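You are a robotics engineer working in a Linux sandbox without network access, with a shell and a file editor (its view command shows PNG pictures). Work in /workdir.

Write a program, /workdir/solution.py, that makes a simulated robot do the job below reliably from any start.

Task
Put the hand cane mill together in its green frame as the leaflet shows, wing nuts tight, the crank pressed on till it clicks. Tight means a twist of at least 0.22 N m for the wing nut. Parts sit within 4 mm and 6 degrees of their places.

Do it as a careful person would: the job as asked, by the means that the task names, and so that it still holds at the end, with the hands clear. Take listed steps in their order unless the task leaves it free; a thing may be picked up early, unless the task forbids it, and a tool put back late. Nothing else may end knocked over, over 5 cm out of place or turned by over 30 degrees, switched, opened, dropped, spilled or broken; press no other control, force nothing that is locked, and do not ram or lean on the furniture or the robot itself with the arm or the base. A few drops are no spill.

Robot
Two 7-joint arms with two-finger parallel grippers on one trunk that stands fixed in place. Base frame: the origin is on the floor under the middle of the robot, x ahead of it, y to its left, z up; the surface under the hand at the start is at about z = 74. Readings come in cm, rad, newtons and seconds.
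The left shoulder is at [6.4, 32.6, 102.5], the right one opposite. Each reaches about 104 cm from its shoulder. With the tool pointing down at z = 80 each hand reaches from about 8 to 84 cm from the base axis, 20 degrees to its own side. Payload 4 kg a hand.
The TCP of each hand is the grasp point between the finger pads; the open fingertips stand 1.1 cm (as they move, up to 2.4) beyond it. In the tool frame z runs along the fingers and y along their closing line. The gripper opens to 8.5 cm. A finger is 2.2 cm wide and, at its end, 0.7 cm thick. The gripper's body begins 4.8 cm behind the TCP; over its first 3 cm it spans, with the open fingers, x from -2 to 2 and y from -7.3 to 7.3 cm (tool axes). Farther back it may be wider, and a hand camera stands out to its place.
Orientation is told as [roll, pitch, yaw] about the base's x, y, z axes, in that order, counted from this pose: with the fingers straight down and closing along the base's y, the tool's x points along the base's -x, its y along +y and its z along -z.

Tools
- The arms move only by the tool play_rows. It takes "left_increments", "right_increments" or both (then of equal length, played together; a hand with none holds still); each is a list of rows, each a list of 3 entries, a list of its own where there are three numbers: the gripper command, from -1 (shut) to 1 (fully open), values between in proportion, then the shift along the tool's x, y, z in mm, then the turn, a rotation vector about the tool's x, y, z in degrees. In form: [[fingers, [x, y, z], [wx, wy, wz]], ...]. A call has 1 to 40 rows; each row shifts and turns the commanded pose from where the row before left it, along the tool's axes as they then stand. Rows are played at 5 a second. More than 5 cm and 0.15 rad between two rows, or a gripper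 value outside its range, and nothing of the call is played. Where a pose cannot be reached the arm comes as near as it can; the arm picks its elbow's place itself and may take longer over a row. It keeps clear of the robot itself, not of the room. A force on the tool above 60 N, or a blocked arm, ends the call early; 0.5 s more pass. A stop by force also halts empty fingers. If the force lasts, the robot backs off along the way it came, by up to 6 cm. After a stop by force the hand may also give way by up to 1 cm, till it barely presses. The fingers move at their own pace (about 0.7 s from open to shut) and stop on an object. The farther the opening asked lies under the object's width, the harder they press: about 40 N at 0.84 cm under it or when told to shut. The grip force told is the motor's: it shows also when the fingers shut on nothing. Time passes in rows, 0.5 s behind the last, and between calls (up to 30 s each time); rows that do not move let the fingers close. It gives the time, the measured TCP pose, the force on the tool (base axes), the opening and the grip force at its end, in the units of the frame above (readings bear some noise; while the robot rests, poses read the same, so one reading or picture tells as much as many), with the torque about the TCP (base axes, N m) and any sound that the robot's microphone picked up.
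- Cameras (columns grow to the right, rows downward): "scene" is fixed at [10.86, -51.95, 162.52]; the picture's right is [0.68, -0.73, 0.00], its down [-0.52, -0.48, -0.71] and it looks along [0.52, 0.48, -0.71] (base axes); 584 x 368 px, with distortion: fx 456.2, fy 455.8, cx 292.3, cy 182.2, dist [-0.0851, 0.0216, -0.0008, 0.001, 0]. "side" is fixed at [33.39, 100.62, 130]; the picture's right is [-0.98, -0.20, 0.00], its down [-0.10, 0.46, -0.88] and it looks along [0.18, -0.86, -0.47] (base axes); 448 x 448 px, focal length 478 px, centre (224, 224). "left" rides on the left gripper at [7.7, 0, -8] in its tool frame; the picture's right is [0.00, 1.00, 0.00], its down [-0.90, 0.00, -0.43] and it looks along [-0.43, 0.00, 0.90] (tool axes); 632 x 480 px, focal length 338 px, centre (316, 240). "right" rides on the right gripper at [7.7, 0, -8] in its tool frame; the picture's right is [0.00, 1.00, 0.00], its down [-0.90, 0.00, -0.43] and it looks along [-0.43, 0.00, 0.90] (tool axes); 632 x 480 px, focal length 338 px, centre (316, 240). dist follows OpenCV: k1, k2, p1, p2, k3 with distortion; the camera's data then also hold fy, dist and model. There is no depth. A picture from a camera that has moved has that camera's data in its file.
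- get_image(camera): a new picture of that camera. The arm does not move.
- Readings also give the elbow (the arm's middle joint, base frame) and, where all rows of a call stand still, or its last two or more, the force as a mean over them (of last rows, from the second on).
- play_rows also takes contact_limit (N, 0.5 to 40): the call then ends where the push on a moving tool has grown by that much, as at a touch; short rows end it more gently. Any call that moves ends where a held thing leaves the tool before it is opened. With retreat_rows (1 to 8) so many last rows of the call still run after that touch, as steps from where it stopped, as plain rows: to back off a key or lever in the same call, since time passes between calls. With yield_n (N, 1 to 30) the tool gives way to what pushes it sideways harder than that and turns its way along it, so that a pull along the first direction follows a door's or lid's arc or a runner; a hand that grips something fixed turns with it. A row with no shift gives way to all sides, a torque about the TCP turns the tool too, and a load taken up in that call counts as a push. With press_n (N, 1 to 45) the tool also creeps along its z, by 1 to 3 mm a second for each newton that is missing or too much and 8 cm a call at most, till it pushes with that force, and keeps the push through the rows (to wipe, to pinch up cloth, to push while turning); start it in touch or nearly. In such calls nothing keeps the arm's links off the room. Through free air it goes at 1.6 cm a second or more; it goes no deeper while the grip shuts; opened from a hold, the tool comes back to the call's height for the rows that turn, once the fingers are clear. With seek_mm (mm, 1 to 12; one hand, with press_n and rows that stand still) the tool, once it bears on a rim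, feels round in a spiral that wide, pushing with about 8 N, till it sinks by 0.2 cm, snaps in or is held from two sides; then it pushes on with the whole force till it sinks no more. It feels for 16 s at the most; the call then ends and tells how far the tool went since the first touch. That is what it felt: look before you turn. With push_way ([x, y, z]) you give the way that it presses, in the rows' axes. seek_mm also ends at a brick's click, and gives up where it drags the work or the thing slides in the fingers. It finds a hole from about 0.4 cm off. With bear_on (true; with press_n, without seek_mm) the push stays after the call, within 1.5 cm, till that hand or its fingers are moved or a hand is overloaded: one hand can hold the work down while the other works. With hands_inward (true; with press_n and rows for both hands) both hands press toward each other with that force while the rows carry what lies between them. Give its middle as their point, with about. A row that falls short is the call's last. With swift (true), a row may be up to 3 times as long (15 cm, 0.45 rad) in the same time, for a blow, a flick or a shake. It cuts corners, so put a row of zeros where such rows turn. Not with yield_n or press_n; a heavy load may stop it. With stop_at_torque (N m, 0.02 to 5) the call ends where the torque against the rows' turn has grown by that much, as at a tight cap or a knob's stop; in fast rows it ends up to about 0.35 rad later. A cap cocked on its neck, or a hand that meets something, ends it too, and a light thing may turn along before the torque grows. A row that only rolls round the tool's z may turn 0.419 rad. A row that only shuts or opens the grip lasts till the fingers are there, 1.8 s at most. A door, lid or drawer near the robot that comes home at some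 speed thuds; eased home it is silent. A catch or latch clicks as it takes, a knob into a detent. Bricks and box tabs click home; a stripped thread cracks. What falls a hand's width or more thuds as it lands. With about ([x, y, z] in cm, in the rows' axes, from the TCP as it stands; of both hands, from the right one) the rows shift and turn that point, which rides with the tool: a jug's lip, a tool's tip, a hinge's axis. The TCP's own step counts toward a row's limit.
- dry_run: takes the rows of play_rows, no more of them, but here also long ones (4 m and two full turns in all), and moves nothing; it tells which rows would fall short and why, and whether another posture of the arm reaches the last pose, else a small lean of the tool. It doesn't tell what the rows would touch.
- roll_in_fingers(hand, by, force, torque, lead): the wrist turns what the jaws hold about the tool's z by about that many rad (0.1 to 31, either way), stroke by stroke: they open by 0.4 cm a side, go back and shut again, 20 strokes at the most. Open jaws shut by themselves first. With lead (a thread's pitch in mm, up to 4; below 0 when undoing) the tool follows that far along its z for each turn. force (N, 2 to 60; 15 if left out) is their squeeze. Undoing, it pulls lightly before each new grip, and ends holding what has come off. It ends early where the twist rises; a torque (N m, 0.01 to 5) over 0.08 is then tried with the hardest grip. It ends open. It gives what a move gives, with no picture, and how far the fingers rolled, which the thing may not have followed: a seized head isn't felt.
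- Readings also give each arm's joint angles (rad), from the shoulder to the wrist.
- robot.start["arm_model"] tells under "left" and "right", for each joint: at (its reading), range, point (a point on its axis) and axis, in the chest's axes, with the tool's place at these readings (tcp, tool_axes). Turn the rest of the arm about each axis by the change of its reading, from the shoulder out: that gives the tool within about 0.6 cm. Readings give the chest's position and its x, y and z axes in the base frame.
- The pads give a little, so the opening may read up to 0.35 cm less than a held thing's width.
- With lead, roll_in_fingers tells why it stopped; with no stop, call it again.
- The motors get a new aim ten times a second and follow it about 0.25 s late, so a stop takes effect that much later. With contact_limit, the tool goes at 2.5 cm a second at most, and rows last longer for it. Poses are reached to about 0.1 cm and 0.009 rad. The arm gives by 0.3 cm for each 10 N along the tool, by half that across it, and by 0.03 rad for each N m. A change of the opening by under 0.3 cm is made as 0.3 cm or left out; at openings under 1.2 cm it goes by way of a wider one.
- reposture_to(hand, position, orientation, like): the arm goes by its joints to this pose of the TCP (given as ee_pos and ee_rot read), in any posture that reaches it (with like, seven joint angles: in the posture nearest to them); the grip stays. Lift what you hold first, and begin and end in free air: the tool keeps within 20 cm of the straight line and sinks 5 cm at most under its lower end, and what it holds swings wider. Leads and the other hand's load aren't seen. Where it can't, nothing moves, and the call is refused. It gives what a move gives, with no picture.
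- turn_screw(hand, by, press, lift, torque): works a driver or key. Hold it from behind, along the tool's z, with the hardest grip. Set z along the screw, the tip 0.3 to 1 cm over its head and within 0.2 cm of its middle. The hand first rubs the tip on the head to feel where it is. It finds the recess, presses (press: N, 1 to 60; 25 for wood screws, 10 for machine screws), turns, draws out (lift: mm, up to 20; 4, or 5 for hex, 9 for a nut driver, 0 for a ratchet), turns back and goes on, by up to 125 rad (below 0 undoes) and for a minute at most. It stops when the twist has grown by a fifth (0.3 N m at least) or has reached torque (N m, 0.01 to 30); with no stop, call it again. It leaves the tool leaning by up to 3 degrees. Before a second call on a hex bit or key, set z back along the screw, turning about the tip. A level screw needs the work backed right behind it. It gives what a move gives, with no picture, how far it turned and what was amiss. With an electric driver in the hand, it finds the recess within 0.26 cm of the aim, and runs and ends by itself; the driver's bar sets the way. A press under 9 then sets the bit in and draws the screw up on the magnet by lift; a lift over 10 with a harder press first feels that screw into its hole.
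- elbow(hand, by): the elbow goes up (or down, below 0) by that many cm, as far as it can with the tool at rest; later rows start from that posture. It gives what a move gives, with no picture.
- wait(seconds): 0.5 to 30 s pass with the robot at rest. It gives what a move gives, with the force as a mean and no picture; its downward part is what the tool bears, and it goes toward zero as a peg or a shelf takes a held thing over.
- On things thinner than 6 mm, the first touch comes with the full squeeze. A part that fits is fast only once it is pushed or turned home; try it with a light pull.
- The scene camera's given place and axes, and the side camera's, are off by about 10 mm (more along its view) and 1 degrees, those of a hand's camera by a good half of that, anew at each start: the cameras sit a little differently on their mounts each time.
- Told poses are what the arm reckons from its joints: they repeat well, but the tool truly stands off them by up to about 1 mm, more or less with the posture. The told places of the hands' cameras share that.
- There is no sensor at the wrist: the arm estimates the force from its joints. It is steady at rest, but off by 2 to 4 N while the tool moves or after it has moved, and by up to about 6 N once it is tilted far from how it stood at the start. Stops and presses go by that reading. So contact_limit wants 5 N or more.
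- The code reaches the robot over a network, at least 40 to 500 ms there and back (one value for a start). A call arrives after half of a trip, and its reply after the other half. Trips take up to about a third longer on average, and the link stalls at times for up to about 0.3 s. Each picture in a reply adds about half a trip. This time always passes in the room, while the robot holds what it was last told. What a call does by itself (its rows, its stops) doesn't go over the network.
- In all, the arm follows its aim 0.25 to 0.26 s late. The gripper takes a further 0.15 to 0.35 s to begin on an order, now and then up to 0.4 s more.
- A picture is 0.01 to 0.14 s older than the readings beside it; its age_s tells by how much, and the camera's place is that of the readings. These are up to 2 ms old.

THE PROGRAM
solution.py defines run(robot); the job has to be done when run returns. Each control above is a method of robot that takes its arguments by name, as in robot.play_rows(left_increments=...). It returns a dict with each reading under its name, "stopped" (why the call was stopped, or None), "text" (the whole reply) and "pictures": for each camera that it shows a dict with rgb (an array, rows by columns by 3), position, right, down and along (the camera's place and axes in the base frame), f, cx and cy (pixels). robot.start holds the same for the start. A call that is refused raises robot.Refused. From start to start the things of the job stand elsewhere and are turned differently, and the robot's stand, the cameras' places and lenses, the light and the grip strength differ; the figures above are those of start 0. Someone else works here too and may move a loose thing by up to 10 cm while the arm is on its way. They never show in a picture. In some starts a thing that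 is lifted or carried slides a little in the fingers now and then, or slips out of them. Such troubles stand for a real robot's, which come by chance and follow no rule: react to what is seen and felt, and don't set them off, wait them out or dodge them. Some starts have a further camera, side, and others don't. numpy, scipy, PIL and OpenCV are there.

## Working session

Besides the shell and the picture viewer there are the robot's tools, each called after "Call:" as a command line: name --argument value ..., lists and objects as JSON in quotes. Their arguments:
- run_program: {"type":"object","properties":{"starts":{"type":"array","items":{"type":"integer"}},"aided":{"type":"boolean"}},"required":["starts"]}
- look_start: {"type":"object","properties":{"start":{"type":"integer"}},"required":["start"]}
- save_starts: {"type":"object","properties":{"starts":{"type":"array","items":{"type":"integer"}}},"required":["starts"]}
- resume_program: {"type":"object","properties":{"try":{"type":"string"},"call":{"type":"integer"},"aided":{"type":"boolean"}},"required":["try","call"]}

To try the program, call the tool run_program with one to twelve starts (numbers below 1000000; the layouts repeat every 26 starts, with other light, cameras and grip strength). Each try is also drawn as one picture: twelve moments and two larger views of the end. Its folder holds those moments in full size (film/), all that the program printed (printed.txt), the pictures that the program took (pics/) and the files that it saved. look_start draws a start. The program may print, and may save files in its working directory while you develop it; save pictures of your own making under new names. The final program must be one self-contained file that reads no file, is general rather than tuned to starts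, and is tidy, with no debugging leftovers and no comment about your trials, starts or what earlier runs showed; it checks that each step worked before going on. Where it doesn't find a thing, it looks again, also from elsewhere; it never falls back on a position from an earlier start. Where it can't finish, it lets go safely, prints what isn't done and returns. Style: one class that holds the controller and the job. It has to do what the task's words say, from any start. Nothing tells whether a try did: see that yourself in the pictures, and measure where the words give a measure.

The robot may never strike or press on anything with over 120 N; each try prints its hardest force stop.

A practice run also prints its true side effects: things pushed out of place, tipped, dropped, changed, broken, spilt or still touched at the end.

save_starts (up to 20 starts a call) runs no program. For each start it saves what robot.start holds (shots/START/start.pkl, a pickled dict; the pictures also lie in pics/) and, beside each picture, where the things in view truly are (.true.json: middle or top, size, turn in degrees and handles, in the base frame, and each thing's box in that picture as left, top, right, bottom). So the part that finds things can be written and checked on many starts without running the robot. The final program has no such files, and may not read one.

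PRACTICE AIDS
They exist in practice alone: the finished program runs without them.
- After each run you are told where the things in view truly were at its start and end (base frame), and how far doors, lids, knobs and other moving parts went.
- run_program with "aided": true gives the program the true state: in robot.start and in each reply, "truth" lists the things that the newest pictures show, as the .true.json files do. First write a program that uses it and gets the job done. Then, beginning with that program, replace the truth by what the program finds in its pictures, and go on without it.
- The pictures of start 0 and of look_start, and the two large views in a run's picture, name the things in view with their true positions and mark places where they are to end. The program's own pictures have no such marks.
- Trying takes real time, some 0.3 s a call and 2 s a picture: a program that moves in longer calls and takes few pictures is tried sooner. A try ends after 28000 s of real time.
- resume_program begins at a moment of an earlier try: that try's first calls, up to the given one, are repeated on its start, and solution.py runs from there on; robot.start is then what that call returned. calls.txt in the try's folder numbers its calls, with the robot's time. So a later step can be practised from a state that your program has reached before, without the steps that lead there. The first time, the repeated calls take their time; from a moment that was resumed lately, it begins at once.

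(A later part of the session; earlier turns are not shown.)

```bash
cd /workdir && echo START23; awk '$1>=42 && $1<=160' runs/026_start23/log.txt | cut -c1-200 | grep -v "STATE\|drift\|rows.*w [0-9.]* $\|route.*True\|off seat" | head -70; echo START3;  awk '$1>=436 && $1<=490' runs/026_start3/log.txt | cut -c1-220 | grep -v "STATE\|drift\|rows.*w [0-9.]* $"
```

```text
START23
42 t75 CAL right [ 0.61 -0.35 -0.6 ] [0.38 0.4  0.44] [63.96  9.91 73.96] -0.01
42 t75  survey leaflet q0.95 [95.19 11.67 87.48]
42 t75  survey long roller q0.68 [53.4  32.88 77.47]
42 t75  survey short roller q0.69 [60.26 37.58 77.45]
42 t75  survey roller rest q0.77 [56.83 35.08 75.78]
42 t75  survey juice pan q0.71 [74.7  28.36 75.41]
42 t75  survey pulp strainer q0.76 [91.42 44.39 75.17]
42 t75  survey gear guard q0.77 [ 69.19 -33.64  79.55]
42 t75  survey top bridge q0.85 [ 68.14 -45.22  75.26]
42 t75  survey feed chute q0.78 [ 94.47 -25.21  74.96]
42 t75  survey crank q0.75 [ 63.31 -24.33  75.12]
42 t75  survey tall block q0.75 [52.57  6.14 76.27]
42 t75  survey tall block q0.72 [ 53.15 -32.72  76.33]
42 t75  survey short block q0.68 [ 53.71 -13.23  75.58]
42 t75  survey short block q0.66 [ 59.39 -33.16  75.61]
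42 t75  survey wing nut q0.61 [ 80.13 -21.37  74.59]
42 t75  survey wing nut q0.61 [55.34 19.39 74.59]
42 t75 SURVEY [('frame', [62.8, 10.5]), ('leaflet', [95.2, 11.7]), ('long roller', [53.4, 32.9]), ('short roller', [60.3, 37.6]), ('roller rest', [56.8, 35.1]), ('juice pan', [74.7, 28.4]), ('pulp str
42 t75 PLAN juice pan left  w0.1 cost3.5 legs1 lean0@-179 cam5 -> lean0@-123 cam90 [62.77  9.93 74.89] cpu0.6
45 t116   reposture_to None
48 t119  place juice pan True q0.69 L2819 [74.62 28.44 75.54] d [0.09 0.06 0.13] [-0.28 -0.14  0.14]
50 t122  place juice pan True q0.69 L3072 [74.62 28.42 75.58] d [-0.03  0.    0.04] [-0.07  0.26  0.02]
55 t129  grip juice pan q0.71 L2480 d [ 0.   -0.04  0.03] [ 0.37 -0.04  0.03] w 0.26
55 t129 PLAN juice pan left held w0.1 cost3.2 legs1 lean0@123 cam5 -> lean0@-123 cam90 [62.77  9.93 74.89] cpu0.1
57 t132   rows 25 {} [74.02, 34.81, 91.8] F [-0.2, -0.3, -1.5] T 0.0 w 0.0 stopped in row 5 (left hand): the held thing left the tool; the commanded pose is now the measured one
57 t132 TROUBLE the hand was stopped on its way ['File "solution.py", line 1292, in insert', 'File "solution.py", line 886, in travel', 'solution.py", line 1516, in follow_route', '"solution.py", line
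58 t133   wait None
58 t133 FIND juice pan
62 t137  find juice pan 1 q0.81 [74.7 28.4 75.5] [-0. -0. -1.] [([74.6, 28.5, 75.6], -173.0, 0)]
65 t142  find juice pan 2 q0.75 [74.66 28.39 75.48] [ 0.01 -0.   -1.  ] [([74.6, 28.5, 75.6], -173.0, 0)]
65 t142 PLAN none juice pan
65 t142 FIND juice pan
68 t147  find juice pan 1 q0.79 [74.72 28.4  75.5 ] [-0. -0. -1.] [([74.6, 28.5, 75.6], -173.0, 0)]
71 t151  find juice pan 2 q0.73 [74.69 28.41 75.48] [ 0. -0. -1.] [([74.6, 28.5, 75.6], -173.0, 0)]
71 t151 PLAN none juice pan
71 t151 NUDGE ('left', array([0.87, 4.92, 0.  ]), array([[-0.  , -0.  , -1.  ],
77 t171 FIND juice pan
81 t177  find juice pan 1 q0.69 [75.45 31.89 75.54] [ 0. -0. -1.] [([75.4, 32.5, 75.6], -179.0, 0)]
84 t182  find juice pan 2 q0.75 [75.43 32.4  75.51] [-0.  0. -1.] [([75.4, 32.5, 75.6], -179.0, 0)]
84 t182 PLAN none juice pan
84 t182 FIND juice pan
87 t187  find juice pan 1 q0.73 [75.47 32.34 75.52] [-0.  0. -1.] [([75.4, 32.5, 75.6], -179.0, 0)]
90 t191  find juice pan 2 q0.73 [75.43 32.4  75.49] [-0.  0. -1.] [([75.4, 32.5, 75.6], -179.0, 0)]
90 t191 PLAN none juice pan
90 t191 NUDGE ('left', array([-0.87,  4.92,  0.  ]), array([[ 0.  , -0.  , -1.  ],
96 t204 FIND juice pan
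100 t210  find juice pan 1 q0.70 [74.47 36.5  75.56] [ 0. -0.  1.] [([74.4, 36.5, 75.6], -174.0, 0)]
103 t214  find juice pan 2 q0.74 [74.49 36.46 75.5 ] [-0.  0. -1.] [([74.4, 36.5, 75.6], -174.0, 0)]
103 t214 PLAN none juice pan
103 t214 FIND juice pan
106 t219  find juice pan 1 q0.81 [74.52 36.43 75.51] [ 0. -0. -1.] [([74.4, 36.5, 75.6], -174.0, 0)]
109 t223  find juice pan 2 q0.70 [74.52 36.46 75.5 ] [-0. -0. -1.] [([74.4, 36.5, 75.6], -174.0, 0)]
109 t223 PLAN none juice pan
109 t223 NUDGE ('left', array([-0.87,  4.92,  0.  ]), array([[ 0.  , -0.  , -1.  ],
115 t236 FIND juice pan
119 t242  find juice pan 1 q0.79 [73.44 40.97 75.51] [ 0.  0. -1.] [([73.3, 41.1, 75.6], -170.0, 0)]
122 t247  find juice pan 2 q0.76 [73.41 41.   75.5 ] [-0.  0. -1.] [([73.3, 41.1, 75.6], -170.0, 0)]
122 t247 PLAN none juice pan
122 t247 FIND juice pan
125 t252  find juice pan 1 q0.82 [73.43 40.97 75.5 ] [-0. -0. -1.] [([73.3, 41.1, 75.6], -170.0, 0)]
128 t256  find juice pan 2 q0.73 [73.34 41.   75.52] [-0.  0.  1.] [([73.3, 41.1, 75.6], -170.0, 0)]
128 t256 PLAN juice pan left  w0.1 cost3.4 legs1 lean0@-118 cam10 -> lean0@-123 cam90 [62.77  9.93 74.89] cpu0.2
128 t256 PLAN juice pan left  w0.1 cost3.4 legs1 lean0@-118 cam10 -> lean0@-123 cam90 [62.77  9.93 74.89] cpu0.2
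131 t262  place juice pan True q0.66 L2769 [73.32 41.07 75.58] d [0.07 0.   0.06] [-0.09 -0.14 -0.19]
133 t265  place juice pan True q0.66 L3059 [73.32 41.09 75.55] d [ 0.03 -0.   -0.03] [ 0.   -0.22 -0.29]
138 t272  grip juice pan q0.68 L2234 d [-0.05 -0.03  0.03] [ 0.55 -0.04 -0.07] w 0.26
138 t272 PLAN juice pan left held w0.1 cost3.2 legs1 lean0@119 cam10 -> lean0@-123 cam90 [62.77  9.93 74.89] cpu0.1
141 t278  grip juice pan q0.58 L2325 d [-0.01 -0.01  0.32] [ 0.63 -0.78 -1.06] w 0.26
143 t285  grip juice pan q0.57 L1548 d [0. 0. 0.] [ 0.03 -0.   -0.01] w 0.26
145 t286  grip juice pan q0.58 L1501 d [0. 0. 0.] [ 0.02 -0.01 -0.01] w 0.26
START3
436 t917  place wing nut True q0.56 L269 [ 56.01 -26.52  75.06] d [-0.   -0.03  0.  ] [-0.02  0.02 -1.26]
438 t921  place wing nut True q0.65 L341 [ 56.04 -26.53  75.06] d [ 0.03 -0.01 -0.  ] [ 0.05 -0.    0.02]
443 t929  grip wing nut q0.45 L128 d [0.01 0.   0.01] [0.   0.01 0.  ] w 0.32
443 t929 PLAN wing nut right held w0.3 cost3.5 legs1 lean0@122 cam5 -> lean0@175 cam-0 [62.17 -5.58 92.02] cpu0.5
445 t933   rows 15 {} [56.01, -26.49, 92.65] F [0.0, -0.4, -1.7] T -0.08 w 0.0 stopped in row 5 (right hand): the held thing left the tool; the commanded pose is now the measured one
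445 t933 TROUBLE the hand was stopped on its way ['File "solution.py", line 1292, in insert', 'File "solution.py", line 886, in travel', 'solution.py", line 1516, in follow_route', '"solution.py", line 872, in follow_rou
446 t935   wait None
446 t935 FIND wing nut
449 t939  route right True [ 52.69 -26.96  92.56] err [0.04 0.1 ] cpu0.0 2s [-0.12  0.3  -0.3   2.06  0.28  0.36 -0.27]
450 t939  find wing nut 1 q0.51 [ 55.95 -26.53  75.06] [0. 0. 1.] [([55.9, -26.5, 75.0], 5.0, 0), ([65.9, 5.6, 92.3], 134.0, 0)]
452 t944  route right True [ 50.44 -31.79  91.23] err [0.07 0.36] cpu0.0 5s [-0.07  0.27 -0.06  2.17 -0.14  0.28 -0.96]
453 t944  find wing nut 2 q0.55 [ 55.92 -26.58  75.05] [0. 0. 1.] [([55.9, -26.5, 75.0], 5.0, 0), ([65.9, 5.6, 92.3], 134.0, 0)]
453 t944 PLAN wing nut right  w0.3 cost3.7 legs1 lean0@34 cam4 -> lean0@175 cam-0 [62.17 -5.58 92.02] cpu0.4
455 t950  route right True [ 55.91 -26.58  86.83] err [0.07 0.31] cpu0.0 6s [-0.06  0.66 -0.29  1.55  0.21  0.96 -0.22]
456 t950  place wing nut True q0.58 L245 [ 55.95 -26.52  75.06] d [0.04 0.05 0.02] [-0.04  0.06  0.02]
458 t953  place wing nut True q0.61 L307 [ 55.99 -26.55  75.06] d [ 0.03 -0.03  0.  ] [-0.    0.03  0.35]
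463 t961  grip wing nut q0.47 L122 d [-0.02 -0.   -0.01] [ 0.01 -0.03  0.  ] w 0.32
463 t961 PLAN wing nut right held w0.3 cost3.5 legs1 lean0@99 cam5 -> lean0@175 cam-0 [62.17 -5.58 92.02] cpu0.5
465 t966   rows 15 {} [56.57, -24.42, 98.07] F [-0.8, -0.4, -1.4] T -0.07 w 0.0 stopped in row 9 (right hand): the held thing left the tool; the commanded pose is now the measured one
465 t966 TROUBLE the hand was stopped on its way ['File "solution.py", line 1292, in insert', 'File "solution.py", line 886, in travel', 'solution.py", line 1516, in follow_route', '"solution.py", line 872, in follow_rou
466 t968   wait None
466 t968 FIND wing nut
469 t972  route right True [ 53.23 -25.03  92.56] err [0.1  0.19] cpu0.0 2s [-0.09  0.32 -0.32  2.04  0.31  0.38 -0.3 ]
470 t972  find wing nut 1 q0.54 [ 55.81 -26.46  75.06] [-0.  0.  1.] [([55.8, -26.5, 75.0], 5.0, 0), ([65.9, 5.6, 92.3], 134.0, 0)]
472 t977  route right True [ 51.17 -29.94  91.23] err [0.15 0.31] cpu0.0 5s [-0.06  0.28 -0.1   2.14 -0.13  0.3  -0.96]
473 t977  find wing nut 2 q0.57 [ 55.81 -26.49  75.05] [0. 0. 1.] [([55.8, -26.5, 75.0], 5.0, 0), ([65.9, 5.6, 92.3], 134.0, 0)]
473 t977 PLAN wing nut right  w0.3 cost3.7 legs1 lean0@86 cam5 -> lean0@175 cam-0 [62.17 -5.58 92.02] cpu0.4
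475 t983  route right True [ 55.81 -26.49  86.83] err [0.13 0.21] cpu0.0 6s [-0.06  0.66 -0.3   1.56  0.23  0.95 -0.23]
476 t983  place wing nut True q0.57 L244 [ 55.82 -26.43  75.05] d [0.01 0.05 0.  ] [-0.02  0.03 -0.05]
478 t986  place wing nut True q0.61 L306 [ 55.89 -26.47  75.06] d [ 0.07 -0.04  0.01] [-0.02  0.01 -0.02]
483 t994  grip wing nut q0.46 L122 d [ 0. -0.  0.] [ 0.01 -0.01  0.01] w 0.32
483 t994 PLAN wing nut right held w0.3 cost3.5 legs1 lean0@103 cam5 -> lean0@175 cam-0 [62.17 -5.58 92.02] cpu0.5
485 t1000  route right True [62.18 -5.58 98.05] err [0.16 0.48] cpu0.1 6s [ 0.36  0.86 -0.27  0.76  0.2   1.55 -0.55]
486 t1000  grip wing nut q0.55 L122 d [-0. -0. -0.] [ 0. -0. -0.] w 0.32
486 t1000  off seat [0.09 0.09 2.06] [-0.15  0.28  0.28]
488 t1002  grip wing nut q0.49 L122 d [ 0. -0.  0.] [-0.  0. -0.] w 0.32
488 t1002  off seat [ 0.01 -0.03  0.92] [ 0.19 -0.2  -0.18]
490 t1005  grip wing nut q0.46 L122 d [0. 0. 0.] [-0.  0. -0.] w 0.32
490 t1005  off seat [ 0.02 -0.02 -0.11] [-0.17  0.1  -0.24]
```

```bash
cd /workdir && ls && wc -l src/*.py
```

```text
__pycache__
build.sh
det.py
dev.sh
exp
lab.py
old
ov.py
pics
plantest.py
runs
shots
solution.py
src
start0
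tmp
tools_ba.py
tools_fit.py
tools_g.py
tools_m.py
tools_r.py
   81 src/a_head.py
  102 src/b_model.py
  126 src/c_shapes.py
  104 src/d_see.py
  100 src/e_find.py
  118 src/f_arm.py
  129 src/g_kinds.py
  140 src/h_move.py
  166 src/i_sight.py
  125 src/j_plan.py
  197 src/k_skills.py
  106 src/l_job.py
    4 src/z_run.py
 1498 total
```

```bash
cd /workdir && cat src/a_head.py src/b_model.py src/c_shapes.py
```

```text
"""Puts the hand cane mill together, in the order of its leaflet.

Every part has a model made of convex solids. The hand cameras are calibrated on the frame, parts are
found by fitting the edges of their models to the pictures, and the same models keep the hands clear.
Lengths are in cm, poses are 4 x 4 matrices.
"""
import functools
import itertools
from types import SimpleNamespace as Record

import cv2
import numpy as np
from scipy.spatial import ConvexHull
from scipy.spatial.transform import Rotation

X, Y, Z = np.eye(3)


# ---------------------------------------------------------------- poses

def pose(at=(0, 0, 0), rot=None):
    out = np.eye(4)
    out[:3, 3] = at
    if rot is not None:
        out[:3, :3] = rot
    return out


def shift(x=0.0, y=0.0, z=0.0):
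    return pose((x, y, z))


def turn(axis, degrees):
    return pose(rot=Rotation.from_rotvec(np.radians(degrees) * np.asarray(axis, float)).as_matrix())


def twist(v):
    """The pose for a shift and a rotation vector."""
    return pose(v[:3], Rotation.from_rotvec(v[3:6]).as_matrix())


def untwist(T):
    return np.r_[T[:3, 3], Rotation.from_matrix(T[:3, :3]).as_rotvec()]


def inv(T):
    return pose(-T[:3, :3].T @ T[:3, 3], T[:3, :3].T)


def place(T, points):
    return np.asarray(points) @ T[:3, :3].T + T[:3, 3]


def moved(T, by):
    """T shifted along the base's axes."""
    return pose(by) @ T


def apart(A, B):
    """Distance and angle (degrees) between two poses."""
    v = untwist(inv(A) @ B)
    return np.linalg.norm(v[:3]), np.degrees(np.linalg.norm(v[3:]))


def unlike(A, B):
    """One measure for how far two poses differ; 20 degrees count as a centimetre."""
    return np.dot(apart(A, B), (1, 0.05))


def between(A, B, share):
    v = untwist(inv(A) @ B)
    return A @ twist(v * share)


def azimuth(v):
    return np.degrees(np.arctan2(v[1], v[0]))


def unit(v):
    return v / np.maximum(np.linalg.norm(v, axis=-1, keepdims=True), 1e-9)



# ---------------------------------------------------------------- solids and their edges

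def box(xs, ys, zs):
    return np.array(list(itertools.product(xs, ys, zs)), float)


def prism(axis, ends, outline):
    """A convex outline, given in the other two axes, drawn out along an axis (0, 1 or 2)."""
    return np.vstack([np.insert(np.array(outline, float), axis, end, axis=1) for end in ends])


def circle(axis, level, at, radius, sides=24):
    angles = (np.arange(sides) + 0.5) * 2 * np.pi / sides
    return prism(axis, [level], np.array(at) + radius * np.c_[np.cos(angles), np.sin(angles)])


def rod(axis, at, *stations, sides=24):
    """A round solid from its (level, radius) stations."""
    return np.vstack([circle(axis, level, at, radius, sides) for level, radius in stations])


def both(axis, *solids):
    """The solids and their mirror images."""
    return [solid * np.where(np.arange(3) == axis, sign, 1) for solid in solids for sign in (1, -1)]


def make_model(solids, outlines=(), step=0.25):
    """A union of convex solids, with points along its edges and along outlines drawn on it."""
    planes, edges = [], []
    for solid in solids:
        hull = ConvexHull(solid)
        faces = hull.equations
        planes.append(faces[np.unique(faces.round(4) + 0.0, axis=0, return_index=True)[1]])
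        for face, k in np.argwhere(hull.neighbors > np.arange(len(faces))[:, None]):
            normals = faces[[face, hull.neighbors[face, k]], :3]
            if normals[0] @ normals[1] < 0.9999:
                edges.append(np.r_[solid[np.delete(hull.simplices[face], k)], normals])
    for outline in outlines:
        edges += [np.r_[[a, b], np.zeros((2, 3))] for a, b in zip(outline, np.roll(outline, 1, axis=0))]
    corners, edges = np.vstack(solids), np.array(edges)
    model = Record(solids=solids, corners=corners, low=corners.min(0), high=corners.max(0),
                   planes=np.vstack(planes).astype(np.float32), starts=np.cumsum([0] + [len(p) for p in planes[:-1]]))
    model.middle = (model.low + model.high) / 2
    model.radius = np.linalg.norm(corners - model.middle, axis=1).max()

    spans = edges[:, 1] - edges[:, 0]
    counts = np.ceil(np.linalg.norm(spans, axis=1) / step).astype(int)
    edge = np.repeat(np.arange(len(edges)), counts)
    steps, sides = (spans / counts[:, None])[edge], edges[edge, 2:]
    points = edges[edge, 0] + steps * np.concatenate([np.arange(n) + 0.5 for n in counts])[:, None]
    across = np.cross(unit(steps), sides[:, 0])
    filled = np.mean([distance(model, points + 0.02 * (np.cos(a) * sides[:, 0] + np.sin(a) * across)) < 1e-4
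                      for a in (np.arange(12) + 0.5) * np.pi / 6], axis=0)
    smooth = (sides[:, 0] * sides[:, 1]).sum(1) > 0.85
    keep = ~sides.any((1, 2)) | np.where(smooth, filled < 0.6, (np.abs(filled - 0.5) > 0.05) & (filled < 0.9))
    model.points, model.steps, model.sides, model.smooth = points[keep], steps[keep], sides[keep], smooth[keep]
    probes = np.r_[corners, points[filled < 0.7]]
    model.probes = probes[np.unique(np.round(probes / 0.3), axis=0, return_index=True)[1]]
    return model


def distance(model, points):
    """How far the points lie outside the model, at least; below zero inside."""
    heights = model.planes[:, :3] @ points.astype(np.float32).T + model.planes[:, 3:]
    ends = np.r_[model.starts[1:], len(heights)]
    return np.min([heights[a:b].max(0) for a, b in zip(model.starts, ends)], axis=0)


def gap(a, A, b, B, enough=2.0):
    """The room between two models at the poses A and B, up to what is enough."""
    between_them = inv(B) @ A
    if np.linalg.norm(place(between_them, a.middle) - b.middle) > a.radius + b.radius + enough:
        return enough
    for one, other, T in ((a, b, between_them), (b, a, inv(between_them))):
        points = place(T, one.probes)
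        points = points[((points > other.low - enough) & (points < other.high + enough)).all(1)]
        if len(points):
            enough = min(enough, float(distance(other, points).min()))
    return enough


def hides(model, points, eye, grow=-0.02):
    """Which points the model hides from the eye."""
    hidden = np.zeros(len(points), bool)
    near = np.linalg.norm(np.cross(unit(points - eye), model.middle - eye), axis=1) < model.radius + max(grow, 0)
    if near.any():
        at_point = points[near].astype(np.float32) @ model.planes[:, :3].T + (model.planes[:, 3] - np.float32(grow))
        drop = at_point - (model.planes[:, :3] @ eye + model.planes[:, 3] - grow).astype(np.float32)
        crossing = at_point / np.where(np.abs(drop) < 1e-6, np.float32(1e-6), drop)
        enter = np.maximum.reduceat(np.where(drop > -1e-6, crossing, 0), model.starts, axis=1)
        leave = np.minimum.reduceat(np.where(drop > -1e-6, 1, crossing), model.starts, axis=1)
        hidden[near] = (np.maximum(enter, 0) < np.minimum(leave, 1)).any(1)
    return hidden


def visible(model, eye):
    """The edge points in sight of the eye, which is given in the model's axes."""
    facing = np.einsum("nij,nj->ni", model.sides, eye - model.points)
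    seen = np.flatnonzero(np.where(model.smooth, facing[:, 0] * facing[:, 1] < 0, facing.max(1) >= 0))
    return seen[~hides(model, model.points[seen], eye)]


# ---------------------------------------------------------------- the shapes of the hand and of the mill

FULL_OPEN = 8.52
STUDS = ((1.9, 5.6), (-1.9, -5.6))


def fingertip(width):
    """How far the fingertips stand beyond the TCP at an opening."""
    return np.sqrt(5.75 ** 2 - (width / 2 - 0.57) ** 2) - 3.3


@functools.lru_cache(maxsize=64)
def hand_model(width):
    """The hand at an opening, in the tool's axes: as a whole, and its fingers alone."""
    def link(half, *joints):
        return np.vstack([rod(0, at, (-half, 0.6), (half, 0.6), sides=8) for at in joints])

    y, tip = width / 2, fingertip(width)
    swing = np.arctan2(tip + 3.3, y - 0.57) - 0.99
    knuckle, heel = (3.06 + 3.17 * np.cos(swing), -8.35 + 3.17 * np.sin(swing)), (y + 2.55, tip - 5.1)
    fingers = both(1, box((-1.1, 1.1), (y, y + 0.72), (tip - 3.75, tip)),
                   np.r_[box((-0.8, 0.8), (y + 0.7, y + 1.3), (tip - 0.6,)), link(1.3, (y + 0.8, tip - 4.45), heel)],
                   link(1.95, (y + 0.8, tip - 4.45), (1.32, -7.75)), link(1.2, heel, knuckle, (3.06, -8.35)))
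    body = [np.r_[box((-2, 2), (-2, 2), (-4.8,)), box((-2, 2), (-3.8, 3.8), (-7.8,))],
            np.r_[box((-2, 2), (-3.8, 3.8), (-7.8,)), rod(2, (0, 0), (-10, 3.9), (-14, 3.9), sides=12)],
            box((6.3, 9.7), (-1.4, 1.4), (-11.5, -7.8)), prism(1, (-1, 1), [(3, -11.5), (3, -13), (8, -12), (7, -10)]),
            box((3, 8), (-4.6, 4.6), (-16.5, -13.8)), box((-5.6, -3), (-1.7, 1.7), (-11.8, -7.9)),
            rod(2, (0, 0), (-14, 4.6), (-22, 4.6), (-27, 6.5), (-36, 6.5), sides=8)]
    return Record(whole=make_model(fingers + body, step=0.5), fingers=make_model(fingers, step=0.5))


def pads_model():
    """The finger pads of the open hand, as its camera sees them."""
    y, tip = FULL_OPEN / 2, fingertip(FULL_OPEN)
    outline = [(side * x, tip - z) for side in (1, -1) for x, z in ((1.08, 3.68), (1.08, 0.5), (0.93, 0.17), (0.6, 0))]
    pad = [(x, face, z) for x, z in outline for face in (y + 0.07 + 0.065 * x, y + 0.65)]
    return make_model(both(1, np.array(pad)), step=0.15)


def frame_model():
    cheek = (5.0, 6.2)
    post = np.r_[box((1.1, 2.7), cheek, (6.7, 16.1)), box((1.3, 2.7), (5.2, 6.0), (16.4,))]
    return make_model(
        [box((-9.2, 6.8), (-7.97, 7.97), (0, 0.9)), box((-8.2, -7.8), (-4.3, 4.3), (0.9, 1.43)),
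         box((5.4, 5.8), (-4.3, 4.3), (0.9, 1.43)), box((-3.29, 3.29), (6.2, 11.39), (4.4, 5.02))]
        + both(1, box((-8.2, 5.8), (4.3, 4.7), (0.9, 1.43)), box((-1.2, 1.2), (7.97, 10.2), (0, 0.45)),
               prism(1, cheek, [(-5, 0.9), (5, 0.9), (2.7, 6.7), (-2.7, 6.7)]),
               prism(1, cheek, [(-2.7, 7.1), (-2.7, 9.9), (-6.8, 9.9), (-6.8, 9.3)]),
               rod(2, (-4.2, 5.6), (9.9, 0.35), (11.28, 0.35), (11.5, 0.19), sides=16),
               box((-0.62, 0.62), (4.55, 6.65), (6.7, 7.8)),
               *both(0, post, box((0.62, 1.5), (4.55, 6.65), (6.7, 8.41))))
        + both(0, rod(2, (1.9, 10.2), (5.02, 0.35), (6.69, 0.35), (6.91, 0.19), sides=16))
        + [rod(2, stud, (16.4, 0.29), (18.55, 0.29), sides=16) for stud in STUDS])


def pan_model():
    def corner(a, b):
        return [(a, 0), (a, b - 0.6), (a - 0.18, b - 0.18), (a - 0.6, b), (0, b)]

    outer, inner = corner(6.48, 4.18), corner(6.34, 4.04)
    walls = [prism(2, (0, 3.12), outer[i:i + 2] + inner[i:i + 2]) for i in range(4)]
    return make_model(both(0, *both(1, *walls, prism(2, (0, 0.14), inner + [(0, 0)]))))


def strainer_model():
    return make_model([box((-5.88, 5.88), (-3.59, 3.59), (0, 0.12))]
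                      + both(0, box((5.88, 6.03), (-3.59, 3.59), (0, 1.1)), box((5.88, 6.03), (-1.4, 1.4), (1.1, 2.7)))
                      + both(1, box((-6.03, 6.03), (3.59, 3.77), (0, 1.1)), box((-6.03, 6.03), (3.77, 4.43), (0.95, 1.1))))


def roller_model(long):
    collar = [rod(1, (0, 0), (-7.9, 0.87), (-7.3, 0.87))] if long else []
    return make_model([rod(1, (0, 0), (-4.41, 2.03), (-4.15, 2.17), (4.15, 2.17), (4.41, 2.03)),
                       rod(1, (0, 0), (7.21, 2.52), (8.21, 2.52)),
                       rod(1, (0, 0), (-9.5 if long else -6.79, 0.59), (8.42, 0.59), sides=16)] + collar)


def block_model(height, grooves):
    arc = np.linspace(0, np.pi, 7)
    xs, zs = 0.62 * np.cos(arc), 0.62 * np.sin(arc)
    tops = height - zs * (grooves - 1)
    slices = [prism(1, (-1.05, 1.05), [(xs[k], z[k]) for k in (i, i + 1) for z in (zs, tops)]) for i in range(6)]
    return make_model(slices + both(0, box((0.62, 1.06), (-1.05, 1.05), (0, height)),
                                    *both(1, box((1.06, 1.5), (0.655, 1.05), (0, height)))), step=0.15)


def guard_model():
    return make_model([box((-3.09, 3.09), (-0.27, 0.03), (0, 11.04)), box((-2.81, 2.81), (-2.1, -0.27), (10.76, 11.04)),
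                       box((-3.09, 3.09), (0.03, 2.17), (0, 0.43)), box((-0.21, 0.21), (0.03, 1.97), (7.2, 11.0))]
                      + both(0, box((2.81, 3.09), (-2.1, -0.27), (0, 11.04))),
                      both(0, circle(2, 0.43, (1.9, 1.19), 0.43, 16)))


def bridge_model():
    return make_model([box((-2.69, 2.69), (-6.6, 6.6), (0, 0.79)), box((-0.52, 0.52), (-2.12, 2.12), (0.79, 2.47))],
                      [circle(2, 0.79, stud, 0.39, 16) for stud in STUDS])


def chute_model():
    return make_model([box((0.3, 2.85), (-6.59, 6.59), (0, 0.16)), box((-2.81, 0.3), (-2.96, 2.96), (0, 0.16))]
                      + both(1, box((-2.81, 2.85), (2.75, 2.96), (0.16, 2.0))),
                      both(1, circle(2, 0.16, (1.58, 5.6), 0.45, 16)))


def nut_model():
    wing = prism(1, (-0.15, 0.15), [(0.7, 0.24), (1.3, 0.6), (1.7, 1.5), (1.5, 2.1), (0.9, 2.0), (0.5, 1.1)])
    return make_model([rod(2, (0, 0), (0, 0.85), (1.1, 0.64))] + both(0, wing),
                      [circle(2, 0, (0, 0), 0.42, 16), circle(2, 1.1, (0, 0), 0.34, 16)], step=0.12)


def crank_model():
    return make_model([rod(1, (0, 0), (-2.4, 1.2), (0, 1.2)), box((0, 8.5), (-2.34, -1.75), (-0.66, 0.66)),
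                       rod(1, (8.5, 0), (-8.6, 0.89), (-8.2, 1.17), (-2.0, 1.17), (-1.6, 0.89))],
                      [circle(1, 0, (0, 0), 0.76)])


def rest_model():
    """The wooden rest of the rollers; their axes lie at x = +-4.1, z = 3.53."""
    stops = [box((x - 0.21, x + 0.21), (5.1, 6.1), (2.9, 3.7)) for x in (3.05, 5.15)]
    return make_model([box((-6.8, 6.8), (-7, 7), (0, 0.5))] + both(1, box((-6, 6), (5.1, 6.1), (0.5, 2.9)), *both(0, *stops)))


def leaflet_model():
    return make_model([prism(1, (-21.07, 21.07), [(0, 0.4), (0, 0), (15.2, 26.6), (19, 0)])], step=0.7)
```

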